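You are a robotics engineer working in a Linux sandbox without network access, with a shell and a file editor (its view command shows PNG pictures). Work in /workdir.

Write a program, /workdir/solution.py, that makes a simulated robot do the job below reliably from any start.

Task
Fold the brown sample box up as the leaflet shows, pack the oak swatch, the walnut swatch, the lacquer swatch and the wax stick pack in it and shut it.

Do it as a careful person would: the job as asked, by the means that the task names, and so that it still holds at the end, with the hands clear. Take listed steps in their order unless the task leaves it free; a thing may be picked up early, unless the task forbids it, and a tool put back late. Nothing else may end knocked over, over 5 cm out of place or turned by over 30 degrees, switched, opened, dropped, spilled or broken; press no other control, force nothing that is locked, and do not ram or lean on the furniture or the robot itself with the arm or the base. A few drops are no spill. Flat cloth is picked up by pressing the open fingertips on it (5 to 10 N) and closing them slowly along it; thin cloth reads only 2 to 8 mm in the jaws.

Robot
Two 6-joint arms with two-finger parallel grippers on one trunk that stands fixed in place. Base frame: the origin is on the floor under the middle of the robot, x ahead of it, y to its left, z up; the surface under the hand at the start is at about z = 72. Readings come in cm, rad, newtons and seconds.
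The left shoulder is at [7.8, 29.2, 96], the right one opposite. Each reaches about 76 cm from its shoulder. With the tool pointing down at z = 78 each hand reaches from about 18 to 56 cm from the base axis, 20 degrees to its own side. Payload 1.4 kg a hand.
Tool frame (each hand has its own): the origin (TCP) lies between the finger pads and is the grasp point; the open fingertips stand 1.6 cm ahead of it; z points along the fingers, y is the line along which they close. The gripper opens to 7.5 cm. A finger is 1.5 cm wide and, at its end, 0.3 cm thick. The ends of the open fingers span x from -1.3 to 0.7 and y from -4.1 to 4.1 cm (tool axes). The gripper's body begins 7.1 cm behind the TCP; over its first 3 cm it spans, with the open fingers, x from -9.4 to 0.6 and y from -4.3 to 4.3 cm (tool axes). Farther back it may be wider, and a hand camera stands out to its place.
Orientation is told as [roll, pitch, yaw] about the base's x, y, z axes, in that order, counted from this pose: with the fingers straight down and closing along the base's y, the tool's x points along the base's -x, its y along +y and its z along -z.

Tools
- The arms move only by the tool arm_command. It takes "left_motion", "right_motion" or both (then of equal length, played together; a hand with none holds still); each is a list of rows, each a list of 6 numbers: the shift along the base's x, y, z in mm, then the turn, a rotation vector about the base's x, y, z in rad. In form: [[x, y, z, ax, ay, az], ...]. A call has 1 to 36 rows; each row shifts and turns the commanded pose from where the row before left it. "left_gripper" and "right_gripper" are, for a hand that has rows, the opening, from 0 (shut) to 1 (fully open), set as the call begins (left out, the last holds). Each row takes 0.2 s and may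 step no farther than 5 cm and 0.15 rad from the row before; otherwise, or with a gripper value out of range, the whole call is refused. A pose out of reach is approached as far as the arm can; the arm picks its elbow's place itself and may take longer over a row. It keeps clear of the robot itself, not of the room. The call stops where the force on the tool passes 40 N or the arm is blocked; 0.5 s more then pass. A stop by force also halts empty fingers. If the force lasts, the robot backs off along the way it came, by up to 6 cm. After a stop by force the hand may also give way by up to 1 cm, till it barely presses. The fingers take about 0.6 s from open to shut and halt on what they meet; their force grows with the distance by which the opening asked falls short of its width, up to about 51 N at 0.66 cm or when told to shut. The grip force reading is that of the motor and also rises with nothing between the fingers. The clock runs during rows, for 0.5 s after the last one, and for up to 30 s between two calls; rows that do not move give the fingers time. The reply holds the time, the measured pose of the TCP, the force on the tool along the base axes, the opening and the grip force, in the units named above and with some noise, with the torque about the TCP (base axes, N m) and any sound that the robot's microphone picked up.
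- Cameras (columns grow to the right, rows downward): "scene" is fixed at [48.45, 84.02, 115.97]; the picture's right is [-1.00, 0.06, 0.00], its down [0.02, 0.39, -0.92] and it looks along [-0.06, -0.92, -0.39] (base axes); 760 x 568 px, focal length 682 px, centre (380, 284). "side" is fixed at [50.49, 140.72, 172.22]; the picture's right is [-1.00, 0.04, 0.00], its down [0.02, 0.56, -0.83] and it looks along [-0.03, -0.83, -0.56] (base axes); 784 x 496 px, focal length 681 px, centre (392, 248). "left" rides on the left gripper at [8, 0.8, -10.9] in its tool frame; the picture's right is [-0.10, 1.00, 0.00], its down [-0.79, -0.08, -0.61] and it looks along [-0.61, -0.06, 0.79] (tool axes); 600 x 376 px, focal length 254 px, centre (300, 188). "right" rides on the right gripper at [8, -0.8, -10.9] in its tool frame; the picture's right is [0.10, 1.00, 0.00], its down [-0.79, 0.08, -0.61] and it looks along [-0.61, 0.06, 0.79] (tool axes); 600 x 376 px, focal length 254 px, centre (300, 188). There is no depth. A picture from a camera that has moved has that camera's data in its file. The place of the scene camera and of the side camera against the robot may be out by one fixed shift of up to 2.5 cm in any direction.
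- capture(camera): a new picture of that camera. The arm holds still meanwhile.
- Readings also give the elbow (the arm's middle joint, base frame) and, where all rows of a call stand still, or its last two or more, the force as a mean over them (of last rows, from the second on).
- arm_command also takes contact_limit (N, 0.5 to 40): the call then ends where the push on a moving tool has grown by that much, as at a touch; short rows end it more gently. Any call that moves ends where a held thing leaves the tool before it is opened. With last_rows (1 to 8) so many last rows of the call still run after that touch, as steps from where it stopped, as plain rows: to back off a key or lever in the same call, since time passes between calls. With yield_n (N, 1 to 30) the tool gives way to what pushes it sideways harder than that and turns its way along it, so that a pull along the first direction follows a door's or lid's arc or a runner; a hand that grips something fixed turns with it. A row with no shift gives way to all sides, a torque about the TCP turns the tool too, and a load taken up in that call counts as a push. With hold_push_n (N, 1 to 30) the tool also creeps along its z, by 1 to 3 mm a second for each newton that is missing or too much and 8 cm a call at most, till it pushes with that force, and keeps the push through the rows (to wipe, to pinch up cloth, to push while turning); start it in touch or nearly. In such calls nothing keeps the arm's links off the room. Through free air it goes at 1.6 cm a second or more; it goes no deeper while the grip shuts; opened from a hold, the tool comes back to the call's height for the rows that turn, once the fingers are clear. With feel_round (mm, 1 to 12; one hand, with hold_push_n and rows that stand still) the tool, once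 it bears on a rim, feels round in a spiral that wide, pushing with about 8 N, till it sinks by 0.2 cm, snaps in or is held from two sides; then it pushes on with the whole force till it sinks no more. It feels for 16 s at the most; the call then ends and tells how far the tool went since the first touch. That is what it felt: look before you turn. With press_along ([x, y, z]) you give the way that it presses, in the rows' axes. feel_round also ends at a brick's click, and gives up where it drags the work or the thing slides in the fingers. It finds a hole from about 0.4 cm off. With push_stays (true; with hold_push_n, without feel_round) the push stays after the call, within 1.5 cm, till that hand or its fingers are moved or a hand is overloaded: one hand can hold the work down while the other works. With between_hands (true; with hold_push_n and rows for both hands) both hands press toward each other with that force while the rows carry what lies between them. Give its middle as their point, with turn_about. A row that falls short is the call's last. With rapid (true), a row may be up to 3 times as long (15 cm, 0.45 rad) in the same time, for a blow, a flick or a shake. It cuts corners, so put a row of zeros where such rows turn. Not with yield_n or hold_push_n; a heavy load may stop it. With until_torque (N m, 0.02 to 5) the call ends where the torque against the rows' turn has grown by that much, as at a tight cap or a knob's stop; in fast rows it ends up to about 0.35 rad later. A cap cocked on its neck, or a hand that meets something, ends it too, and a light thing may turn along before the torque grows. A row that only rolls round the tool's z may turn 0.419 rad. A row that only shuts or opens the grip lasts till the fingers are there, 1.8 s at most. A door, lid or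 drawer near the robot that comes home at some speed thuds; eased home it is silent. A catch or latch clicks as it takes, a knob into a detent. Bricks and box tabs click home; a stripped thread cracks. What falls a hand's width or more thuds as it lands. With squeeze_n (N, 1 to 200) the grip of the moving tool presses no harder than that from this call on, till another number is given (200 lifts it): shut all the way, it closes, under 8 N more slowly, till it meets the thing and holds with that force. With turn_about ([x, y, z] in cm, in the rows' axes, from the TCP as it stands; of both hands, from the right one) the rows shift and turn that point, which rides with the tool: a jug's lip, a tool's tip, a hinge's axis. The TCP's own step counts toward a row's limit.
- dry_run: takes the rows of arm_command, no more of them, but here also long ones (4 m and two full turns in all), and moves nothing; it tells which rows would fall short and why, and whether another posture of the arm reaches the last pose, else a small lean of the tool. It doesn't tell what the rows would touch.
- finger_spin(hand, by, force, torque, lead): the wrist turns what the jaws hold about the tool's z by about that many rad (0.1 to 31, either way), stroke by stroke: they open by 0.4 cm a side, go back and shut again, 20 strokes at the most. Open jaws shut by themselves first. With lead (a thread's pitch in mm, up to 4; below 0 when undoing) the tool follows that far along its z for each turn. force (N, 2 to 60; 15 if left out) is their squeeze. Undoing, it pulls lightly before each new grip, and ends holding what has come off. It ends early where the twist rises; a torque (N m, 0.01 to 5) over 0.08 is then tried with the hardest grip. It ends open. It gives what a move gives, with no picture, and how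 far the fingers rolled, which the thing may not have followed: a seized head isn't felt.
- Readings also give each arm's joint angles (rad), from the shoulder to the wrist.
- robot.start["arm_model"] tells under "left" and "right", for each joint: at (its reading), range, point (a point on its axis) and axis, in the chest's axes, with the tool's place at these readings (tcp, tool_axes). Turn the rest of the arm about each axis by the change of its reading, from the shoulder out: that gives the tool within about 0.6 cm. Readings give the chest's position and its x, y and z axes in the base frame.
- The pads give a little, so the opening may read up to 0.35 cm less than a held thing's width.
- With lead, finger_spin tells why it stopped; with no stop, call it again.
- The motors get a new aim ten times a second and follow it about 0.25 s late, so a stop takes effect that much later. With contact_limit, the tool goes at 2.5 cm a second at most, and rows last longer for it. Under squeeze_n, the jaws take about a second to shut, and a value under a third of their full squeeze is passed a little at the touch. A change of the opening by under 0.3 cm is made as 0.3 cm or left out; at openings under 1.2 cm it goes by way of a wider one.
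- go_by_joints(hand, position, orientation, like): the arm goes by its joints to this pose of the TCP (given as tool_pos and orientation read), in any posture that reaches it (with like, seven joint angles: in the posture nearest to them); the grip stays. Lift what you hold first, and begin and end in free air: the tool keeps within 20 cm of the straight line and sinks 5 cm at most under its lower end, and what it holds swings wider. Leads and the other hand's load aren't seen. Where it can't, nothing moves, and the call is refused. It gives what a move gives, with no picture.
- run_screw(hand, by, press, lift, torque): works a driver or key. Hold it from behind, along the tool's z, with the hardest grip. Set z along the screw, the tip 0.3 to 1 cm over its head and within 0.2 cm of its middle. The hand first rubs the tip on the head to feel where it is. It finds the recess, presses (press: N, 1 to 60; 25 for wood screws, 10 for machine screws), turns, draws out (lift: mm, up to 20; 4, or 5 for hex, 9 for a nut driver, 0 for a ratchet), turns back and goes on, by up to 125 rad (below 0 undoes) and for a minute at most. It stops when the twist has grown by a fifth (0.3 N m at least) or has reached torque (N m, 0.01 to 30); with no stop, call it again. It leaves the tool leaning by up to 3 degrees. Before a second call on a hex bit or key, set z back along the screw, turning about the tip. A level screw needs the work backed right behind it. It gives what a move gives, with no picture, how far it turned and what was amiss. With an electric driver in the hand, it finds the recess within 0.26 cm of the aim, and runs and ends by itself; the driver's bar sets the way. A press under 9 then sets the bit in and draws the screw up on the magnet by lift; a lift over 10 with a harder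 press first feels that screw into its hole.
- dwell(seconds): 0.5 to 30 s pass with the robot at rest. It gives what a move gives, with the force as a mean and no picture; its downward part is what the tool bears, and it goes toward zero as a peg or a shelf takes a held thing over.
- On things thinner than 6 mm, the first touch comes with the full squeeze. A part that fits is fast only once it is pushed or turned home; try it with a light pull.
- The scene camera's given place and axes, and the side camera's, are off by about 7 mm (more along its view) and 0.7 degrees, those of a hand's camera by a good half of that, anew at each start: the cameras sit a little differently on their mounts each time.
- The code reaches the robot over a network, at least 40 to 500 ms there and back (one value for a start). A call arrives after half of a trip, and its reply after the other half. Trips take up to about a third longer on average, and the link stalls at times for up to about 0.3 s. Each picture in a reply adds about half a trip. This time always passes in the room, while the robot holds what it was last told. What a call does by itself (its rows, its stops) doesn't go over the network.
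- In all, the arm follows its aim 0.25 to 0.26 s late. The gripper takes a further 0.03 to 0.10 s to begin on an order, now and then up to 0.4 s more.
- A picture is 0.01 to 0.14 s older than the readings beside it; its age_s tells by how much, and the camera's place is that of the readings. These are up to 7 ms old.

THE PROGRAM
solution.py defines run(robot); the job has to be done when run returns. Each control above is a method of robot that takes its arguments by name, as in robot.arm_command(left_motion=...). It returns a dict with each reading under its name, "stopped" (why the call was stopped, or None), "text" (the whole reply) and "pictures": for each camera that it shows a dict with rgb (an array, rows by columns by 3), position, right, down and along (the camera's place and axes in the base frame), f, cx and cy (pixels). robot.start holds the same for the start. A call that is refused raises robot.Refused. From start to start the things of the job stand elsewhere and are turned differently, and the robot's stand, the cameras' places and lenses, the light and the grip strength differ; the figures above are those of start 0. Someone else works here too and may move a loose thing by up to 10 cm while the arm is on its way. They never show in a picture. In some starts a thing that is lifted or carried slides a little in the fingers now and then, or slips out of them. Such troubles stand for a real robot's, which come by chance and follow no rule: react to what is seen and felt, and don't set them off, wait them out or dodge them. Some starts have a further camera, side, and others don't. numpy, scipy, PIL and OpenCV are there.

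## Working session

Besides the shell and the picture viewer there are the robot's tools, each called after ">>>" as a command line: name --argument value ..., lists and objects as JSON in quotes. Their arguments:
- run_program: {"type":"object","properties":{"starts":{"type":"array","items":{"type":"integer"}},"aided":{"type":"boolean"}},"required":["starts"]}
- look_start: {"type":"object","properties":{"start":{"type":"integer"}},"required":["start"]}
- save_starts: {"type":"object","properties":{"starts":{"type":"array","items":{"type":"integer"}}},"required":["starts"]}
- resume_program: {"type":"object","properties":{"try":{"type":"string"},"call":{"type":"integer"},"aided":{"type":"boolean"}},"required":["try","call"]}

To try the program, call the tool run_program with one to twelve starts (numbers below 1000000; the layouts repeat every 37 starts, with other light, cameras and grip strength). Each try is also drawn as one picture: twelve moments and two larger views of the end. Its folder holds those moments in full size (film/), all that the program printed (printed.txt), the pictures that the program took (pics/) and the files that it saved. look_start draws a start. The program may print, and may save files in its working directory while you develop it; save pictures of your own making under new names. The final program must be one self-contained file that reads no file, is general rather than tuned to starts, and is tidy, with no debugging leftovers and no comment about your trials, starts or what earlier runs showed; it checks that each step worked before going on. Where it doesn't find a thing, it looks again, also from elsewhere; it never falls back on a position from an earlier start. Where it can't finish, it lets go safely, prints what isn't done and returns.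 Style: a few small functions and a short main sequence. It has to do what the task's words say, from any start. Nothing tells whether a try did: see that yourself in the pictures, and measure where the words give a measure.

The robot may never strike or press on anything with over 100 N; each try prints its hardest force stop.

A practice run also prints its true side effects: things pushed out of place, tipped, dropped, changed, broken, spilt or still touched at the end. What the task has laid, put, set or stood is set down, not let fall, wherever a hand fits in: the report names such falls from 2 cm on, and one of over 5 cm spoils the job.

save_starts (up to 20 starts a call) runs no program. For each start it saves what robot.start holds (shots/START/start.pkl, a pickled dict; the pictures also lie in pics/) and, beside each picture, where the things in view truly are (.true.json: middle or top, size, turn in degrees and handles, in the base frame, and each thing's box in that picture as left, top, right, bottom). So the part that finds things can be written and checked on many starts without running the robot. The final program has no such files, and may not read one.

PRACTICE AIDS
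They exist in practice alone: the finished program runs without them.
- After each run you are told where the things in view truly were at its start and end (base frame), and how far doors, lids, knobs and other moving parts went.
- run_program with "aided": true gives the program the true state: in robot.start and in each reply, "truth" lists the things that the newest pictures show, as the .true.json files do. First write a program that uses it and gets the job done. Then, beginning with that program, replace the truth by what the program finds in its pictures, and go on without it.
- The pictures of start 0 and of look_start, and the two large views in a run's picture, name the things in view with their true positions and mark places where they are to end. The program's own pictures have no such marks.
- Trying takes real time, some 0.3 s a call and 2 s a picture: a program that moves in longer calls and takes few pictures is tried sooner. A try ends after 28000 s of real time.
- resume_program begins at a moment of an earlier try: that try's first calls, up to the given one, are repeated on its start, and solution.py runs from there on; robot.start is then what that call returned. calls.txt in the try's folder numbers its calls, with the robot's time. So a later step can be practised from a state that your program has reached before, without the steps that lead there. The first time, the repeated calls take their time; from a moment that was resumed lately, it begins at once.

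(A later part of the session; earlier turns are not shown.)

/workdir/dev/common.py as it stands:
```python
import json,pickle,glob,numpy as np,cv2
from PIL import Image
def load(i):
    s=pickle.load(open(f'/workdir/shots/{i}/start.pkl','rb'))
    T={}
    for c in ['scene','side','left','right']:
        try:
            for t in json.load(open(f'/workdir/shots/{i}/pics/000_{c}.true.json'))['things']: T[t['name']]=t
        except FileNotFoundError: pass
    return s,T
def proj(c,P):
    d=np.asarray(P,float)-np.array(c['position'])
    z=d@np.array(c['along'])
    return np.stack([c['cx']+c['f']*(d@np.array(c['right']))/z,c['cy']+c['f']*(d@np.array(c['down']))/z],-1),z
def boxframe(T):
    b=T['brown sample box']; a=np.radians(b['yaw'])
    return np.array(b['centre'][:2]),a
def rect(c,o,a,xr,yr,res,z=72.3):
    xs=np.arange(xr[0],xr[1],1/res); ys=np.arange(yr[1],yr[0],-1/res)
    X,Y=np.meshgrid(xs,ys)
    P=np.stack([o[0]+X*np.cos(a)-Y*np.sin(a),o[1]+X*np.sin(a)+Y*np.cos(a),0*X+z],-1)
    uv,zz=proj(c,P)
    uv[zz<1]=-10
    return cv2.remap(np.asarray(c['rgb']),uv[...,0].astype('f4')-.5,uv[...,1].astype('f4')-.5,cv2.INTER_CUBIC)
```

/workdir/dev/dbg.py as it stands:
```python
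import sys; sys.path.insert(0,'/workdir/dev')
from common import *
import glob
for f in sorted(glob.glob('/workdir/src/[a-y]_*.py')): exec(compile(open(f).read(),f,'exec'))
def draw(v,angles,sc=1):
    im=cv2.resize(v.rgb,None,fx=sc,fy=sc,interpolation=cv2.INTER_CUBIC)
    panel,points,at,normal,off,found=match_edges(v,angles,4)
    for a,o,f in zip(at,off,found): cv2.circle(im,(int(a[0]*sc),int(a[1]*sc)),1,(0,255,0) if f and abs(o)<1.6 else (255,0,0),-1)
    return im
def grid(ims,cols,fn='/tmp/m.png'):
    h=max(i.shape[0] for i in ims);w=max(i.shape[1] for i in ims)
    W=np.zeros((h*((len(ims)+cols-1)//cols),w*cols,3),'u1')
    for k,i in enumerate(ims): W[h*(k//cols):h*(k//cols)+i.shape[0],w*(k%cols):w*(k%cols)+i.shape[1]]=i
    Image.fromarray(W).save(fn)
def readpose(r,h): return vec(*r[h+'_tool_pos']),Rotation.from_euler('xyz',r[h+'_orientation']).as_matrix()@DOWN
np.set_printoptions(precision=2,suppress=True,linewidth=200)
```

```bash
cd /workdir && cat src/c_view.py src/c_wfind.py
```

```text
# ---- Pictures ----

class View:
    """One picture with its camera; eye and axes are in whatever frame the caller sets."""

    def __init__(self, picture, hand=None):
        self.rgb, self.hand = np.asarray(picture["rgb"]), hand
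        self.eye = vec(*picture["position"])
        u, _, v = np.linalg.svd(np.array([picture["right"], picture["down"], picture["along"]]).T)
        self.axes = u @ v
        self.f, self.centre = picture["f"], vec(picture["cx"], picture["cy"])
        colour = self.rgb.astype(np.float32)
        self.brown = cv2.GaussianBlur(colour[..., 0] - colour[..., 2], (0, 0), 0.6)
        red = cv2.GaussianBlur(np.log(colour[..., 0] + 15), (0, 0), 0.6)
        self.flutes = cv2.GaussianBlur(cv2.morphologyEx(red, cv2.MORPH_BLACKHAT, np.ones((7, 7))), (0, 0), 1.0)
        self.level = max(float(np.percentile(self.brown, 97)), 25.0)
        bright = colour.max(2)
        dark = (bright < 0.42 * np.percentile(bright, 90)) & (self.brown < 0.22 * self.level)
        thick = cv2.morphologyEx(dark.astype(np.uint8), cv2.MORPH_OPEN, np.ones((9, 9)))
        self.masked = cv2.dilate(thick, np.ones((9, 9)))

    @cached_property
    def tints(self):
        """Each pixel's warmth, greenness and brightness (as logarithms) against the table, the coolest large surface."""
        red, green, blue = np.log(cv2.GaussianBlur(self.rgb.astype(np.float32), (0, 0), 0.8) + 8).transpose(2, 0, 1)
        tints = np.array([red - blue, green - (red + blue) / 2, (red + green + blue) / 3])
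        lit = tints[2] > np.percentile(tints[2], 90) - 0.8
        counts = gaussian_filter1d(np.histogram(tints[0][lit], 200, (-1, 1))[0].astype(float), 1.5)
        first = np.argmax(counts > 0.2 * counts.max())
        table = lit & (np.abs(tints[0] + 1 - (first + np.argmax(counts[first:first + 8]) + 0.5) / 100) < 0.03)
        return tints - np.median(tints[:, table], 1)[:, None, None]

    @cached_property
    def shares(self):
        """How well each pixel fits the colour of the table, of the card and of each item."""
        warmth, green, shade = self.tints
        lit = ramp(shade, -1.25, -0.95)
        return {"table": ramp(np.abs(warmth), 0.08, 0.045) * lit, "card": ramp(warmth, 0.28, 0.42) * lit,
                "oak swatch": ramp(warmth, 0.15, 0.35) * ramp(shade, -0.55, -0.3),
                "walnut swatch": ramp(warmth, 0.08, 0.2) * ramp(shade, -0.3, -0.55) * ramp(shade, -1.7, -1.35),
                "lacquer swatch": ramp(warmth, -0.1, -0.25),
                "wax stick pack": np.maximum(ramp(warmth, 0.02, 0.06) * ramp(warmth, 0.3, 0.2), ramp(green, 0.04, 0.1)) * ramp(shade, -0.9, -0.6)}

    def flat(self, image, points):
        """The image's values at these points; 0 where they are out of view."""
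        return sample(image, self.pixels(points), 1) * ((points - self.eye) @ self.axes[:, 2] > 2)

    def pixels(self, points):
        local = (points - self.eye) @ self.axes
        return local[..., :2] / np.maximum(local[..., 2:], 0.5) * self.f + self.centre

    def rays(self, pixels):
        flat = (np.asarray(pixels, float) - self.centre) / self.f
        return np.concatenate([flat, np.ones_like(flat[..., :1])], -1) @ self.axes.T

    def on_plane(self, pixels, z):
        rays = self.rays(pixels)
        return self.eye + rays * ((z - self.eye[2]) / rays[..., 2])[..., None]

    def shift(self, step, about):
        turn = rot(step[3:])
        self.eye, self.axes = about + turn @ (self.eye - about) + step[:3], turn @ self.axes

    def enter(self, origin, turn):
        """Change to the frame that has this origin and these axes in the present one."""
        self.eye, self.axes = (self.eye - origin) @ turn, turn.T @ self.axes
        return self


def sample(image, pixels, order=1, outside=0.0):
    return map_coordinates(image, [pixels[..., 1] - 0.5, pixels[..., 0] - 0.5], order=order, cval=outside)


def edge_profiles(view, angles, radius):
    """How strongly brown ends at each offset across each edge that the model predicts."""
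    panel, points, along, across, fluted = visible_edges(angles, view.eye)
    at = view.pixels(points)
    tangent = unit(view.pixels(points + 0.05 * along) - at)
    normal = np.c_[tangent[:, 1], -tangent[:, 0]]
    normal *= np.sign(((view.pixels(points + 0.05 * across) - at) * normal).sum(1))[:, None]
    keep = (sample(view.masked, at, 0, 1) == 0) & ((points - view.eye) @ view.axes[:, 2] > 2)
    panel, points, at, normal, tangent, fluted = (each[keep] for each in (panel, points, at, normal, tangent, fluted))
    offsets = np.arange(-radius - 1, radius + 1.01, 0.5)
    line = at[:, None] + offsets[None, :, None] * normal[:, None]
    values = sum(sample(view.brown, line + k * tangent[:, None]) for k in (-1.5, 0, 1.5)) / 3
    drop = (values[:, :-4] - values[:, 4:]) / view.level
    drop[fluted] = 0.8 * np.max([sample(view.flutes, line[fluted, 2:-2] + k * tangent[fluted, None]) for k in (-4, -2, 0, 2, 4)], 0) - 0.08
    drop *= sample(view.masked, line[:, 2:-2], 0, 1) == 0
    return panel, points, at, normal, offsets[2:-2], np.clip(drop, 0, None)


def match_edges(view, angles, radius):
    panel, points, at, normal, offsets, drop = edge_profiles(view, angles, radius)
    score = np.minimum(drop, 0.3 + 0.3 * drop) * (1 - 0.5 * (offsets / (radius + 0.5)) ** 2)
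    best = score.argmax(1)
    near = np.abs(offsets[None] - offsets[best][:, None]) <= 1.0
    weights = near * drop ** 2 + 1e-9 * near
    return panel, points, at, normal, (weights * offsets).sum(1) / weights.sum(1), drop[np.arange(len(best)), best] > 0.1


def fit_view(view, angles, about, spread, free, radii, unsure=()):
    """Move the view (about a point) and the free hinges until the model's edges lie on the picture's.

    spread: how far the view may be off (three in cm, three in degrees); free: the same for hinges.
    The panels that hang on the unsure hinges are left out.
    """
    prior = 1 / np.r_[spread[:3], np.radians(spread[3:]), np.radians(list(free.values()))] ** 2
    total = np.zeros(len(prior))
    for radius in radii:
        panel, points, at, normal, offset, found = match_edges(view, angles, radius)
        for name in unsure:
            found &= ~CARRIED[name][panel]
        if found.sum() < 8:
            break
        frames = panel_frames(angles)
        motions = [np.broadcast_to(-axis, points.shape) for axis in np.eye(3)]
        motions += [-np.cross(axis, points - about - total[:3]) for axis in np.eye(3)]
        for name in free:
            turn, shift = frames[name]
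            _, point, out, _ = PANELS[name]
            motions.append(np.cross(turn @ vec(out[1], -out[0], 0), points - turn @ point - shift) * CARRIED[name][panel, None])
        jacobian = np.stack([((view.pixels(points + 1e-4 * m) - at) * normal).sum(1) * 1e4 for m in motions], 1)
        step, noise = np.zeros(len(prior)), max(radius / 4, 0.8)
        for scale in (3, 2, 1.5, 1, 1, 1):
            weight = found / (1 + ((offset - jacobian @ step) / (scale * noise)) ** 2) / (2 * noise) ** 2
            step = np.linalg.solve(jacobian.T @ (jacobian * weight[:, None]) + np.diag(prior),
                                   jacobian.T @ (weight * offset) - prior * total)
        view.shift(step[:6], about + total[:3])
        for name, change in zip(free, step[6:]):
            angles[name] += np.degrees(change)
        total += step
    panel, _, _, _, offset, found = match_edges(view, angles, 4)
    good = found & (np.abs(offset) < 1.6)
    return {name: (int(good[panel == i].sum()), int((panel == i).sum())) for i, name in enumerate(NAMES)}


def scan_hinge(views, angles, name, spread):
    """Set a hinge to the angle, near the expected one, that the pictures bear out best."""
    def support(angle):
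        total = -((angle - angles[name]) / spread) ** 2
        for view in views:
            panel, _, _, _, _, drop = edge_profiles(view, {**angles, name: angle}, 3 if len(views) == 1 else 1.5)
            total += (np.minimum(drop[CARRIED[name][panel]].max(1, initial=0), 0.3) / 0.3 - 0.4).sum()
        return total

    angles[name] = max(np.linspace(max(angles[name] - 2 * spread, -5), angles[name] + 2 * spread, 25 + int(spread / 2)), key=support)


def finger_tips(pictures):
    """Pixels of the two open fingertips, from pictures with different backgrounds."""
    bright = np.max([np.asarray(p["rgb"]).max(2) for p in pictures], 0).astype(np.float32)
    tips = []
    for column, lean in ((230, -1), (370, 1)):
        patch = cv2.resize(bright[130:220, column - 45:column + 45], None, fx=4, fy=4, interpolation=cv2.INTER_LINEAR)
        seed = (330, 180 + lean * 60)
        finger = np.median(patch[seed[0] - 10:seed[0] + 10, seed[1] - 10:seed[1] + 10])
        dark = (patch < 0.55 * finger + 0.45 * np.percentile(patch[:200], 50)).astype(np.uint8)
        _, labels = cv2.connectedComponents(cv2.morphologyEx(dark, cv2.MORPH_OPEN, cv2.getStructuringElement(cv2.MORPH_ELLIPSE, (15, 15))))
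        rows, columns = np.nonzero(labels == labels[seed])
        top = rows.min()
        tips.append((column - 45 + (columns[rows < top + 10].mean() + 0.5) / 4, 130 + top / 4))
    return np.array(tips)


def camera_mount(pictures, tool):
    """The hand camera's place and axes in the tool frame, set so that it sees the fingertips where they are."""
    view = View(pictures[0])
    view.eye, view.axes = (view.eye - tool[0]) @ tool[1], tool[1].T @ view.axes
    rays = unit(view.rays(finger_tips(pictures)))
    across = [np.eye(3) - np.outer(ray, ray) for ray in rays]
    tips = [vec(0.5, -3.97, TIP), vec(0.5, 3.97, TIP)]
    eye = np.linalg.solve(sum(across), sum(a @ tip for a, tip in zip(across, tips)))
    return (eye if np.linalg.norm(eye - view.eye) < 1.8 else view.eye), view.axes


# ---- Finding things on the table; the views' frame has its z = 0 on the table ----

ITEMS = {"oak swatch": (4.5, 5.5, 1.9), "walnut swatch": (4.5, 5.5, 1.9), "lacquer swatch": (4.5, 5.5, 1.9),
         "wax stick pack": (4.0, 5.6, 1.8)}
CORNERS = np.array(list(product((-0.5, 0.5), (-0.5, 0.5), (0, 1))))


def plane(middle, reach, step, z=0.0):
    """A square grid of points round a place."""
    ticks = np.arange(-int(reach / step), int(reach / step) + 1) * step
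    return np.stack(np.meshgrid(ticks + middle[0], ticks + middle[1], [z], indexing="ij"), -1)[:, :, 0]


def disc(radius):
    return (np.linalg.norm(plane((0, 0), radius, 1), axis=2) <= radius).astype(np.uint8)


def card_stencil(points, eye):
    """What the card covers of the table, on a 1 cm grid, as seen from the eye."""
    shadow = eye + (points - eye) * (eye[2] / np.maximum(eye[2] - points[:, 2], 5))[:, None]
    cells = np.clip(np.round(shadow[:, :2]).astype(int) + 40, 0, 80)
    stencil = np.zeros((81, 81), np.uint8)
    stencil[cells[:, 0], cells[:, 1]] = 1
    return cv2.morphologyEx(stencil, cv2.MORPH_CLOSE, np.ones((2, 2)), anchor=(0, 0))


def search_box(views, angles, reach, yaws):
    """The places and headings, the best first, at which the card covers what is brown and leaves the table free."""
    grid, points, found = plane((0, 0), reach + 40, 1), card_points(angles), []
    evidence = [view.flat(view.shares["card"] - view.shares["table"], grid).astype(np.float32) for view in views]
    for yaw in yaws:
        score = 0
        for view, seen in zip(views, evidence):
            stencil = card_stencil(points @ turn_z(yaw).T, view.eye)
            score = score + cv2.matchTemplate(seen, (2.0 * stencil - cv2.dilate(stencil, disc(3))).astype(np.float32), cv2.TM_CCORR)
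        found.append((score.max(), vec(*np.unravel_index(score.argmax(), score.shape), reach) - reach, yaw))
    return [way[1:] for way in sorted(found, key=lambda way: -way[0])]


def fitted_share(counts):
    good, total = np.sum(list(counts.values()), 0)
    return good / (total + 10)


def register(view, angles, reach, swing, unsure=()):
    """Search round the view's frame for the box, and move the view into the box's true frame."""
    spot, yaw = search_box([view], angles, reach, np.arange(-swing, swing + 1, 4))[0]
    view.enter(spot, turn_z(yaw))
    return fit_view(view, angles, np.zeros(3), vec(2, 2, 1.5, 3, 3, 4), {}, (16, 10, 6, 4, 3), unsure)


def item_signs(view, name, grid):
    """How clearly, at each point of a 0.5 cm grid, a patch of the item's colour stands free on the table."""
    def mean(image, kernel):
        return cv2.filter2D(view.flat(image, grid).astype(np.float32), -1, kernel / kernel.sum())

    signs = mean(view.shares[name], disc(4)) * mean(view.shares["table"], disc(11) - np.pad(disc(8), 3))
    return signs * (0.3 + 0.7 * ramp(mean(ramp(view.tints[1], 0.05, 0.12), disc(7)), 0, 0.04)) if "wax" in name else signs


def item_outline(view, name, spot, yaw):
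    return cv2.convexHull(view.pixels(CORNERS * ITEMS[name] @ turn_z(yaw).T + spot).astype(np.float32))[:, 0]


def fit_item(view, name, spot, hidden, rise=0.6):
    """The item's foot and heading that best fill its patch in the picture, and how well they do."""
    box = view.pixels(CORNERS * vec(11, 11, 2) + spot)
    (left, top), (right, bottom) = np.clip([box.min(0), box.max(0) + 2], 0, view.rgb.shape[1::-1]).astype(int)
    if min(right - left, bottom - top) < 8:
        return spot, 0, 0
    window = np.s_[top:bottom, left:right]
    warmth, green, shade = (tint[window] for tint in view.tints)
    table = np.abs(warmth) < 0.05
    warmth, glare = warmth - np.median(np.r_[0, warmth[table]]), ramp(shade - np.median(np.r_[0, shade[table]]), 0.04, 0.16)
    if "wax" in name:
        own = np.maximum(ramp(warmth, 0.01, 0.07) * ramp(warmth, 0.4, 0.3), ramp(green, 0.04, 0.1))
    elif "lacquer" in name:
        own = np.maximum(ramp(warmth, -0.05, -0.33), 0.65 * glare * ramp(warmth, 0.04, 0.01))
    else:
        own = np.maximum(ramp(warmth, 0.05, 0.33), ramp(shade, -0.5, -0.9) * ("walnut" in name))
    scale = view.f / np.linalg.norm(spot - view.eye)
    own = cv2.morphologyEx((own * ~hidden[window]).astype(np.float32), cv2.MORPH_CLOSE, disc(int(0.5 * scale)))
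    gain = (2 * own - 1) * ~hidden[window]
    rows, columns = np.mgrid[window] + 0.5

    def cover(pose):
        outline = item_outline(view, name, pose[:3], 20 * pose[3])
        along = unit(np.roll(outline, -1, 0) - outline)
        depth = np.min([(rows - y) * dx - (columns - x) * dy for (x, y), (dx, dy) in zip(outline, along)], 0)
        return ramp(depth, -1, 1)

    def cost(pose):
        return -(cover(pose) * gain).sum() / scale ** 2 + 0.5 * (pose[2] / rise) ** 2

    starts = sorted((vec(*spot, yaw / 20) for yaw in range(0, 180, 15)), key=cost)
    other = min((start for start in starts if abs(wrap(20 * (start[3] - starts[0][3]), 180)) > 50), key=cost)
    best = min((minimize(cost, start, method="Nelder-Mead", options=dict(initial_simplex=start + np.r_[np.zeros((1, 4)), 0.5 * np.eye(4)], xatol=0.02, fatol=0.02))
                for start in (starts[0], other)), key=lambda result: result.fun)
    return best.x[:3], 20 * best.x[3], (cover(best.x) * gain).sum() / cv2.contourArea(item_outline(view, name, best.x[:3], 20 * best.x[3]))


def robot_parts(view):
    """The pixels of the black parts that reach into the picture from below."""
    _, labels = cv2.connectedComponents((view.tints[2] < -1.05).astype(np.uint8))
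    return cv2.dilate(np.isin(labels, labels[-1][labels[-1] > 0]).astype(np.uint8), disc(3))


def hidden_parts(view, angles):
    """The pixels in which the card or the robot's black parts stand."""
    card = np.zeros(view.rgb.shape[:2], np.uint8)
    for name, (turn, shift) in panel_frames(angles).items():
        outline = np.c_[PANELS[name][3], np.full(len(PANELS[name][3]), CARD)] @ turn.T + shift
        if ((outline - view.eye) @ view.axes[:, 2]).min() > 1:
            cv2.fillPoly(card, [view.pixels(outline).astype(np.int32)], 1)
    return cv2.dilate(card, disc(3)) | robot_parts(view) > 0


def find_item(views, angles, name, middle, reach, rise=0.15):
    """The item's foot and heading, from the view that shows it best; None if none does."""
    grid = plane(middle, reach, 0.5, 1.5)
    signs = np.array([item_signs(view, name, grid) for view in views])
    total = sum(cv2.dilate(sign, disc(2)) + 0.3 * sign for sign in signs) - 0.004 * np.linalg.norm(grid - middle, axis=2)
    best, found = np.unravel_index(total.argmax(), total.shape), []
    for view, sign in zip(views, signs):
        sign = sign * (np.linalg.norm(grid - grid[best], axis=2) < 2)
        if sign.max() > 0.3:
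            spot, yaw, fill = fit_item(view, name, grid[np.unravel_index(sign.argmax(), sign.shape)] * vec(1, 1, 0), hidden_parts(view, angles), rise)
            if fill > 0.25:
                found.append((sign.max() * fill * (view.f / np.linalg.norm(spot - view.eye)) ** 0.3, spot, yaw))
    return max(found, key=lambda way: way[0])[1:] if found else None


def find_box(views, angles, reach, yaws, unsure=()):
    """The box's place and heading in the views' frame, and those views that show it, moved into the box's frame."""
    ways, found = search_box(views, angles, reach, yaws), []
    for spot, yaw in [ways[0]] + [way for way in ways if abs(wrap(way[1] - ways[0][1])) > 90][:1]:
        moved = [copy(view).enter(spot, turn_z(yaw)) for view in views]
        shares = np.array([fitted_share(register(view, angles, 5, 8, unsure)) for view in moved])
        found.append((shares.sum(), [(old, new) for old, new, share in zip(views, moved, shares) if share > max(0.4, shares.max() - 0.35)], yaw))
    _, pairs, yaw = max(found, key=lambda way: way[0])
    if not pairs:
        raise Failed("the box was not found")
    yaw += np.median([wrap(bearing(old.axes @ new.axes[0]) - yaw) for old, new in pairs])
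    return np.median([old.eye - turn_z(yaw) @ new.eye for old, new in pairs], 0) * vec(1, 1, 0), yaw, [new for _, new in pairs]


class Table:
    """A map, in the base frame, of where the table top is free and where something stands on it."""
    GRID = plane((45, 0), 75, 1)

    def __init__(self):
        self.free = self.clear = self.heights = self.fixed = np.zeros(self.GRID.shape[:2])

    def measure(self, views, origin, turn, covered):
        """Make the map from views in the box's frame; the table counts as free under the covered points."""
        grid = (self.GRID - origin * vec(1, 1, 0)) @ turn
        votes = 0
        for view in views:
            shown = view.flat(1.0 - robot_parts(view), grid) > 0.9
            votes = votes + shown * (ramp(view.flat(view.shares["table"], grid), 0.3, 0.7) - 0.4)
        seen = cv2.morphologyEx((votes > 0.05).astype(np.uint8), cv2.MORPH_OPEN, disc(1))
        cells = self.cells(covered @ turn.T + origin)
        seen = cv2.morphologyEx(seen | cv2.dilate(self.marked(cells), disc(1)), cv2.MORPH_CLOSE, disc(2))
        labels = cv2.connectedComponents(seen)[1]
        seen = labels == labels[self.cells(origin)]
        taken = ~seen & (np.cumsum(seen, 0) > 12)
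        self.free = distance_transform_edt(seen)
        self.clear = distance_transform_edt(~taken) - distance_transform_edt(taken)
        self.fixed = np.clip(6 * (1.5 - self.clear), 0, 28)

    def lay_out(self, spots):
        """Enter the items that lie at these spots."""
        self.heights = np.max([self.fixed] + [2.8 * (np.linalg.norm((self.GRID - spot)[..., :2], axis=2) < 4.2) for spot in spots], 0)

    @contextmanager
    def ignoring_items(self):
        heights, self.heights = self.heights, self.fixed
        try:
            yield
        finally:
            self.heights = heights

    def meets(self, points):
        """Which of these points lie in something that stands on the table."""
        heights = self.heights[self.cells(points)]
        return (heights > 0) & (points[..., 2] < TABLE + heights)

    def cells(self, points):
        cells = np.clip(np.round(points[..., :2] - self.GRID[0, 0, :2]).astype(int), 0, len(self.GRID) - 1)
        return cells[..., 0], cells[..., 1]

    def marked(self, cells):
        marks = np.zeros(self.GRID.shape[:2], np.uint8)
        marks[cells] = 1
        return marks


def fit_close(view, angles, tip, slid, unsure):
    """Fit a hand camera's view, and the unsure hinges, to the box. Returns the share of the edges that was found."""
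    spread = vec(0.5 + slid, 0.5 + slid, 0.5, 2, 2, 3 + 2 * slid)
    vague = [name for name in unsure if unsure[name] > 5]
    fit_view(view, angles, tip, spread, {}, (24, 16, 10, 6), vague)
    for name in vague:
        scan_hinge([view], angles, name, unsure[name])
    return fitted_share(fit_view(view, angles, tip, spread / 2, dict.fromkeys(unsure, 6), (8, 6, 4, 3)))
```

```bash
cd /workdir && cat dev/hooks.py dev/fake.py dev/go dev/mk2 dev/cp dev/log dev/x18.py; ls dev
```

```text
import pickle, os, time
LOG = open('log.txt', 'w')
TRUTH = {}
SHORT = {'right side':'sideR','left side':'sideL','right front ear':'fearR','left front ear':'fearL','right back ear':'bearR','left back ear':'bearL',
         'front wall':'front','wall top':'top','inner wall':'inner','back wall':'back','lid':'lid','lid flap':'tuck','right lid wing':'wingR','left lid wing':'wingL'}
def fmt(x):
    if isinstance(x,(np.ndarray,float)): return str(np.round(x,2).tolist()).replace(' ','')
    return x
def note(*a):
    print(*map(fmt,a),file=LOG,flush=True)
class Spy:
    """wraps the robot: counts calls, keeps truth, logs odd text"""
    def __init__(s,robot): s.r=robot; s.start=robot.start; s.Refused=robot.Refused; s.n=0; s.take(robot.start); s.hist=[]
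    def take(s,r):
        for l in r['text'].split('\n'):
            if l.strip() and not l.startswith(('t:','left_','right_','chest','taken','left joints','right joints','stopped in','stops so')): note('TXT',s.n,l[:260])
        for t in r.get('truth',[]):
            n=t['name'].replace('brown sample box ',''); TRUTH[SHORT.get(n,n.replace('brown sample ',''))]=dict(t,call=s.n)
        return r
    def __getattr__(s,name):
        f=getattr(s.r,name)
        def call(**kw):
            if CELLS: CPS[s.n]=snapshot(CELLS[-1],{})
            r=f(**kw); s.n+=1; s.take(r)
            if r.get('stopped'): note('STOP',s.n,r['stopped'])
            s.hist.append((s.n,name,kw,{k:v for k,v in r.items() if k not in('pictures','truth')}))
            return r
        return call
def true_angles(fresh=None):
    a={k:t['now'] for k,t in TRUTH.items() if k in NAMES and (fresh is None or t['call']>=fresh)}
    if 'inner' in a: a['inner']+=TRUTH['top']['now'] if 'top' in TRUTH else 0
    return a
def angs(d): return ' '.join('%s=%.0f'%(k,v) for k,v in d.items() if abs(v)>1.5 and (k[:4]!='bear' or len(d)<3))
def box_error(cell):
    b=TRUTH.get('box')
    if not b: return ''
    t=TRUTH.get('inside')
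    c=vec(*b['centre'])
    return 'boxerr %s %.1f%s'%(fmt(((c-cell.origin)@cell.turn)[:2].round(1)),wrap(b['yaw']-np.degrees(np.arctan2(cell.turn[1,0],cell.turn[0,0]))),' tilt %s'%b['tilt'] if b.get('tilt') else '')
LOOKS=[]
def looked(hand,view,before,slid,unsure,counts):
    c=hand.cell; ta=true_angles()
    note('look',c.robot.n,hand.name[0],float(counts),'off',hand.offset.round(1),np.degrees(rotvec(hand.twist)).round(1),box_error(c),*['%s %.0f/%s'%(k,c.angles[k],'%.0f'%ta[k] if k in ta else '?') for k in unsure])
    LOOKS.append(dict(n=c.robot.n,hand=hand.name,rgb=view.rgb,f=view.f,centre=view.centre,eye=view.eye,axes=view.axes,before=before,tip=hand.pose[0],slid=slid,unsure=unsure,angles=dict(c.angles),truth=ta))
CHEAT=True
def cheat(cell,unsure):
    if CHEAT: cell.angles.update(true_angles(cell.robot.n))
def where(hand,tag='',*names):
    c=hand.cell; ta=true_angles(c.robot.n)
    note(' ',tag,c.robot.n,hand.name[0],'tip',hand.pose[0].round(1),'w',hand.width,'g',round(float(hand.reading('grasp_force'))),'F',hand.force.round().astype(int),angs({k:v for k,v in ta.items() if not names or k in names}),box_error(c))
def truebox(cell):
    b=TRUTH['box']; cell.origin=vec(*b['centre'][:2],72); cell.turn=turn_z(b['yaw'])
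CELLS=[]; CPS={}
_init=Cell.__init__
def _cell_init(self,robot): _init(self,robot); CELLS.append(self)
Cell.__init__=_cell_init
def snapshot(cell,extra):
    return pickle.dumps(dict(cell={k:v for k,v in vars(cell).items() if k not in HANDS+('robot','reply','table')},hands={h:{k:(vars(v) if k=='arm' else v) for k,v in vars(getattr(cell,h)).items() if k!='cell'} for h in HANDS},
               reply={k:v for k,v in cell.reply.items() if k not in('pictures','truth','text','arm_model')},truth=dict(TRUTH),n=cell.robot.n,extra=extra))
def checkpoint(cell,tag,**extra):
    open('cp_%s.pkl'%tag,'wb').write(snapshot(cell,extra)); note('CHECKPOINT',tag,'call',cell.robot.n)
def restore(robot,blob):
    import base64,zlib
    st=pickle.loads(zlib.decompress(base64.b64decode(blob))); cell=Cell.__new__(Cell); cell.margin=.04; cell.clicks=0; cell.table,cell.items,cell.packed,cell.just_surveyed=Table(),{},{},False; vars(cell).update(st['cell']); TRUTH.update(st['truth'])
    cell.robot=robot; cell.reply=st['reply']; robot.n=st['n']
    for h in HANDS:
        hand=Hand.__new__(Hand); vars(hand).update(st['hands'][h]); arm=Kinematics.__new__(Kinematics); vars(arm).update(hand.arm); hand.arm=arm; hand.cell=cell; setattr(cell,h,hand)
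    cell.extra=st['extra']; CELLS.append(cell)
    if 'table' in st: cell.table.free,cell.table.clear=(t.astype(float) for t in st['table']); cell.table.fixed=np.clip(6*(1.5-cell.table.clear),0,28); cell.note_item(None,None)
    return cell
def run(robot):
    import traceback
    robot=Spy(robot)
    try: job(robot)
    except Exception: note(traceback.format_exc()[-900:])
    note('END',angs(true_angles()))
    if CELLS: CPS[robot.n]=snapshot(CELLS[-1],{}); CPS['table']=[t.astype('f2') for t in (CELLS[-1].table.free,CELLS[-1].table.clear)]
    pickle.dump(CPS,open('cps.pkl','wb')); pickle.dump(LOOKS,open('looks.pkl','wb')); pickle.dump(robot.hist,open('hist.pkl','wb'))
def truth_item(cell,name):
    t,b=TRUTH.get(name),TRUTH.get('box')
    return '' if not t or not b else '%s %.0f'%(fmt(((vec(*t['centre'])-b['centre'])@turn_z(b['yaw'])).round(1)),wrap(t['yaw']-b['yaw'],180))
# offline dry test: a robot that goes exactly where it is told; looks do nothing.  fake.py xN.py start [x y yaw]
import sys,os,time
exec(open('/workdir/dev/dbg.py').read())
os.makedirs('/tmp/fake',exist_ok=True); os.chdir('/tmp/fake')
exec(open('/workdir/dev/hooks.py').read()); exec(open('/workdir/'+sys.argv[1]).read()); BLOB=None
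if os.environ.get('CP'):
    import base64,zlib; BLOB=base64.b64encode(zlib.compress(open('/workdir/'+os.environ['CP'],'rb').read()))
S,T=load(int(sys.argv[2])); S['truth']=list(T.values())
if len(sys.argv)>3:
    b=T['brown sample box']; b['centre'][:2]=map(float,sys.argv[3:5]); b['yaw']=float(sys.argv[5])
class Fake:
    Refused=Exception
    def __init__(s): s.start=S; s.r={k:v for k,v in (pickle.load(open('/workdir/'+os.environ['CP'],'rb'))['reply'] if os.environ.get('CP') else S).items() if k not in('pictures','truth')}; s.r['text']=''; s.r['stopped']=None; s.cell=None
    def arm_command(s,**kw):
        r=dict(s.r)
        for h in HANDS:
            if h+'_motion' in kw:
                p,A=readpose(r,h)
                for row in kw[h+'_motion']:
                    assert np.linalg.norm(row[:3])<=50 and np.linalg.norm(row[3:])<=.15,row
                    p=p+np.array(row[:3])/10; A=rot(row[3:])@A
                r[h+'_tool_pos']=p; r[h+'_orientation']=Rotation.from_matrix(A@DOWN).as_euler('xyz')
                K=Kinematics(S,h)
                if K.spare(p+TIP*A[:,2],A,2)<-.1: note('UNREACH',h,p)
                if h+'_gripper' in kw: r[h+'_gripper_width']=max(7.5*kw[h+'_gripper'],s.held if kw.get('squeeze_n')==11 else 4.5 if kw.get('squeeze_n',200)==21 else 0.2)
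        s.r=r; return r
    def dwell(s,**kw): return s.r
    def capture(s,**kw): return s.r
Hand.look=lambda self,slid=0,**u: None
Hand.view=lambda self: None
def overview(cell,rounds): return []
def locate_box(cell,views,*a):
    if not os.environ.get('CP') and not cell.items: truebox(cell)
    return []
def locate_items(cell,views):
    if not cell.items and not cell.packed:
        for n in ITEMS: cell.items[n]=vec(*TRUTH[n]['centre'][:2],72),TRUTH[n]['yaw']
def measure(self,*a):
    st=int(sys.argv[2]); self.free,self.clear=pickle.load(open('/workdir/dev/tables.pkl','rb'))[st]; self.fixed=np.clip(6*(1.5-self.clear),0,28)
Table.measure=measure
def sight_item(hand,name,reach): return hand.cell.item(name)
def held_width(name,grip,f=held_width):
    Fake.held=f(name,grip); return Fake.held
where=lambda *a: None
_n=note
note=lambda *a: None if isinstance(a[0],str) and a[0]=='  trim' else _n(*a)
t=time.time(); run(Fake()); print(open('log.txt').read()); print('%.1fs'%(time.time()-t))
#!/bin/bash
# go xN.py start [cp.pkl] : dry test and build
cd /workdir; CP=$3 python3 dev/fake.py dev/$1 $2 | cut -c1-200 | tail -${T:-30}; dev/mk2 dev/$1 $3
#!/usr/bin/env python3
# mk2 experiment.py [checkpoint.pkl]
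import sys,glob,base64,zlib,py_compile
s=''.join(open(f).read() for f in sorted(glob.glob('/workdir/src/[a-y]_*.py')))+open('/workdir/dev/hooks.py').read()+open(sys.argv[1]).read()
s+='\nBLOB=%r\n'%(base64.b64encode(zlib.compress(open(sys.argv[2],'rb').read())).decode() if len(sys.argv)>2 else None)
open('/workdir/solution.py','w').write(s); py_compile.compile('/workdir/solution.py',doraise=True)
#!/usr/bin/env python3
# cp run n -> /workdir/cp.pkl (state after call n of that run)
import sys,glob,pickle
d=sorted(glob.glob('/workdir/runs/'+sys.argv[1]+'*'))[-1]; C=pickle.load(open(d+'/cps.pkl','rb')); st=pickle.loads(C[int(sys.argv[2])])
if 'table' in C: st['table']=C['table']
pickle.dump(st,open('/workdir/cp.pkl','wb')); print(d)
#!/bin/bash
cd /workdir; cat $(dev/last)/log.txt | grep -v -e trim -e '~~~' -e '\^\^\^' | cut -c1-170 | tail -${1:-200}
def job(robot):
    cell=Cell(robot); L,R=cell.left,cell.right
    survey(cell)
    name=max(cell.items,key=lambda n:min(np.linalg.norm((cell.items[n][0]-h.arm.points[0])[:2]) for h in (L,R)))
    for n in list(cell.items):
        if n!=name and np.linalg.norm(cell.items[n][0]-cell.items[name][0])<18 and 0: persist(cell,put_aside,n,tries=1)
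    persist(cell,put_aside,name,tries=2)
    note('RESULT',name,cell.items[name][0],TRUTH[name]['centre'])
common.py
cp
dbg.py
e1.py
e10.py
e11.py
e2.py
e3.py
e4.py
e5.py
e6.py
e7.py
e8.py
e9.py
evl.py
evl2.py
fake.py
far.py
feas.py
go
hooks.py
kin.py
lag.py
last
lib0.py
lib1.py
lib2.py
log
looks.py
map.py
map2.py
map3.py
mk
mk2
mktables.py
mont.py
outl.py
pin.py
surv.py
surv2.py
tables.pkl
top.py
top2.py
x1.py
x10.py
x11.py
x12.py
x13.py
x14.py
x15.py
x16.py
x17.py
x18.py
x2.py
x3.py
x4.py
x5.py
x6.py
x7.py
x8.py
x9.py
```

```bash
cd /workdir && for i in 5 6 7 8 9 10 12 13 16 17; do echo "== x$i"; cat dev/x$i.py | cut -c1-200 | head -24; done; cat dev/dbg.py | head -30; cat dev/far.py
```

```text
== x5
def job(robot):
    cell=restore(robot,BLOB); L,R=cell.left,cell.right
    close_front(cell); checkpoint(cell,'front')
== x6
def job(robot):
    cell=restore(robot,BLOB); L,R=cell.left,cell.right
    cell.angles.update(bearR=-9,bearL=-18,fearR=-9,fearL=-18)
    for n in ('bearR','bearL','fearL','fearR'):
        fold_ear(cell,n); where(R,'after '+n)
    checkpoint(cell,'ears')
    fold_flap(cell,'inner',(4.7,-4.7,0),enough=55); checkpoint(cell,'inner')
    lift_front(cell); checkpoint(cell,'lifted')
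    close_front(cell); checkpoint(cell,'front')
== x7
def job(robot):
    cell=Cell(robot); truebox(cell)
    for name,places in (('inner',(4.7,-4.7)),('tuck',(0,3,-3,5,-5)),('sideR',(2,-2,5,-5)),('sideL',(2,-2,5,-5))):
        for k in range(2):
            if plan_pinch(cell,name,places) and cell.angles[name]<19: pinch_lift(cell,name,places)
== x8
def job(robot):
    cell=restore(robot,BLOB); L,R=cell.left,cell.right; hand=L
    W=lambda h,t: where(h,t,'front','inner','top')
    def mv(*a,**k):
        with suppress(Failed): hand.move(*a,**k)
    pose=R.pose
    for f in ((0,0,-30),(0,4,-32),(0,9,-32),(-4,6,-36)):
        with suppress(Failed): R.move([R.pushing(pose,vec(*f))],step=1,settle=2)
        W(R,'press')
    R.look()
    cell.wait(20); W(R,'waited')
    mv([hand.aim],3,settle=4); W(hand,'open')
    with suppress(Failed): R.move([R.pushing(R.pose,-10*Z)],step=1,settle=2)
    W(R,'eased')
    with suppress(Failed): R.move([(R.pose[0]+2*Z,R.pose[1])],step=1,settle=2)
    W(R,'free')
== x9
def job(robot):
    cell=restore(robot,BLOB); L,R=cell.left,cell.right
    cell.angles.update(front=90,inner=180)
    for d in (vec(3,4,1),vec(2,4,1)):
        with suppress(Failed): R.move([(R.pose[0]+d,R.pose[1])])
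    L.back_off(7); L.park(); R.look(slid=1)
    steer(cell,(34.5,-14),-202)
    for n,p in (('wingL',(1.5,4,-.5)),('tuck',(0,3,-3,5,-5)),('wingR',(1.5,4,-.5))):
        if n=='wingR': steer(cell,(39,-16),-160)
        fold_flap(cell,n,p,enough=72); note('DONE',n)
    checkpoint(cell,'flaps')
    raise_lid(cell)
    checkpoint(cell,'raised')
== x10
def job(robot):
    cell=restore(robot,BLOB); L,R=cell.left,cell.right
    raise_lid(cell)
    checkpoint(cell,'raised')
    shut_lid(cell)
== x12
def job(robot):
    cell=restore(robot,BLOB); L,R=cell.left,cell.right
    R.offset=vec(.2,-1.,-.5); cell.origin=vec(40.8,-12.6,72); cell.items["lacquer swatch"]=(vec(68.6,19.6,72),90)
    persist(cell,pack,'lacquer swatch',tries=2); note('PACKED',truth_item(cell,'lacquer swatch'))
    checkpoint(cell,'packed')
    shut_lid(cell)
== x13
def job(robot):
    cell=restore(robot,BLOB); L,R=cell.left,cell.right
    cell.table.free,cell.table.clear=(np.array(t,float) for t in TABLE17); cell.table.fixed=np.clip(6*(1.5-cell.table.clear),0,28)
    cell.angles.update(tuck=25,wingL=94)
    recover(cell)
    persist(cell,fold_flap,'tuck',(0,3,-3,5,-5),62,unsure=['tuck'])
    persist(cell,fold_flap,'wingR',(1.5,4,-.5),95,unsure=['wingR'])
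    persist(cell,raise_lid,unsure=['back','lid'])
    checkpoint(cell,'raised')
    for n in ('walnut swatch','oak swatch','wax stick pack'):
        with suppress(Failed): persist(cell,pack,n,tries=2); note('PACKED',truth_item(cell,n))
    checkpoint(cell,'packed')
    with suppress(Lost): shut_lid(cell)
    checkpoint(cell,'shut')
    cell.wait(30); L.park(); R.park(); cell.robot.capture(camera='scene')
import base64,zlib
TABLE17=pickle.loads(zlib.decompress(base64.b64decode('eJztXQtcFVX+v2gYoZlhrIq2i1kolpnpkpVrSIgI9zFnzplb2WYoJVkpPbR/5GPBRCtz042N1VhWzQelbQ/CzMoVXwjcB6W4m2Wlm2Vu6qqpq271/87MnTuPO/eBmuBnmfOBe+/MmeHOl9/v+
== x16
def job(robot):
    cell=restore(robot,BLOB); L,R=cell.left,cell.right
    axes=tool_axes(leaning(heading(90),30),heading(-12)); brace=tool_axes(leaning(heading(-90),45),heading(0))
    def tk(lid,tuck,push,back=0):
        flap = Flap({**dict.fromkeys(HINGES, 0), "back": 90, "lid": lid}, "tuck")
        return (flap.at(tuck, 2.9, 0, -0.35) - back * brace[:, 2], brace), push*Y
    lid=61; lead=12
    L.move([tk(lid,57,0,3)[0],tk(lid,57,0,1)[0]],step=1); L.trim(0.2)
    for lid, tuck, push in ((61,65,1.5),(61,80,4),(61,95,6.5),(61,108,8),(65,108,8),(70,107,8),(75,105,8),(79,102,7),(82,98,6)):
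        over,_,press=on_lid(89,lid+lead,axes,5.8); before,force=tk(lid,tuck,push)
        cell.move({R:[R.pushing(over,press-0.8*force)],L:[L.pushing(before,force)]},{},step=0.5,settle=1)
        where(R,'tuck %d'%tuck,'back','lid','tuck'); where(L,'     ','-')
        if tuck in(108,105): L.view()
    tip=L.pose[0]
    cell.move({R:[R.pushing(over,1.5*press)],L:[(tip,brace),(tip-5*brace[:,2],brace)]},{},step=1)
    where(R,'left off','back','lid','tuck')
    over=on_lid(89,90+lead,axes,5.8)[0]
    follow(R,[(over,7.4,-f*Z) for f in (7,11,15)],'back lid tuck wingR wingL',step=0.8,settle=1)
    cell.wait(30); where(R,'held','back','lid','tuck')
    R.move([over,(over[0]+0.7*Y-10*axes[:,2],axes)],step=1); where(R,'off','back','lid','tuck')
    for _ in range(2):
        cell.wait(30); where(R,'later','back','lid','tuck','wingR','wingL')
== x17
def job(robot):
    cell=restore(robot,BLOB); L,R=cell.left,cell.right
    close_front(cell)
import sys; sys.path.insert(0,'/workdir/dev')
from common import *
import glob
for f in sorted(glob.glob('/workdir/src/[a-y]_*.py')): exec(compile(open(f).read(),f,'exec'))
def draw(v,angles,sc=1):
    im=cv2.resize(v.rgb,None,fx=sc,fy=sc,interpolation=cv2.INTER_CUBIC)
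    panel,points,at,normal,off,found=match_edges(v,angles,4)
    for a,o,f in zip(at,off,found): cv2.circle(im,(int(a[0]*sc),int(a[1]*sc)),1,(0,255,0) if f and abs(o)<1.6 else (255,0,0),-1)
    return im
def grid(ims,cols,fn='/tmp/m.png'):
    h=max(i.shape[0] for i in ims);w=max(i.shape[1] for i in ims)
    W=np.zeros((h*((len(ims)+cols-1)//cols),w*cols,3),'u1')
    for k,i in enumerate(ims): W[h*(k//cols):h*(k//cols)+i.shape[0],w*(k%cols):w*(k%cols)+i.shape[1]]=i
    Image.fromarray(W).save(fn)
def readpose(r,h): return vec(*r[h+'_tool_pos']),Rotation.from_euler('xyz',r[h+'_orientation']).as_matrix()@DOWN
np.set_printoptions(precision=2,suppress=True,linewidth=200)
exec(open('/workdir/dev/dbg.py').read())
def pose(spot,yaw,turn,lean,short):
    toward=heading(yaw+turn)
    return spot+(0.35+lean/120)*Z+(short-lean/60)*toward,tool_axes(leaning(toward,lean),toward)
for st in range(37):
    S,T=load(st); K={h:Kinematics(S,h) for h in HANDS}
    for n in ITEMS:
        spot,yaw=vec(*T[n]['centre'][:2],72),T[n]['yaw']; out=[]
        for opts in ([(0,0,l) for l in (12,22,30,36,42)],[(0,0,48)],[(0,2.2,48)],[(14,1.4,48),(-14,1.4,48)],[(28,.7,48),(-28,.7,48)],[(0,2.4,51),(14,1.6,51),(-14,1.6,51)]):
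            best=-1
            for (sk,sh,l),t,h in product(opts,(0,90,180,270),HANDS):
                tip,ax=pose(spot,yaw,t+sk,l,sh); j=K[h].inverse(tip,ax); lo,hi=K[h].limits.T
                if np.minimum(j-lo,hi-j)[[0,1,3,4,5]].min()>0.04 and trunk_gap(tip,ax,7.5)>.6: best=max(best,j[2])
            out.append(best)
        if out[0]<1.0: print(st,n[:3],spot[:2],'r %.1f'%min(np.linalg.norm((spot-K[h].points[0])[:2]) for h in HANDS),np.round(out,2))
print(K['left'].limits, np.arctan2(*K['left'].links[2]))
```

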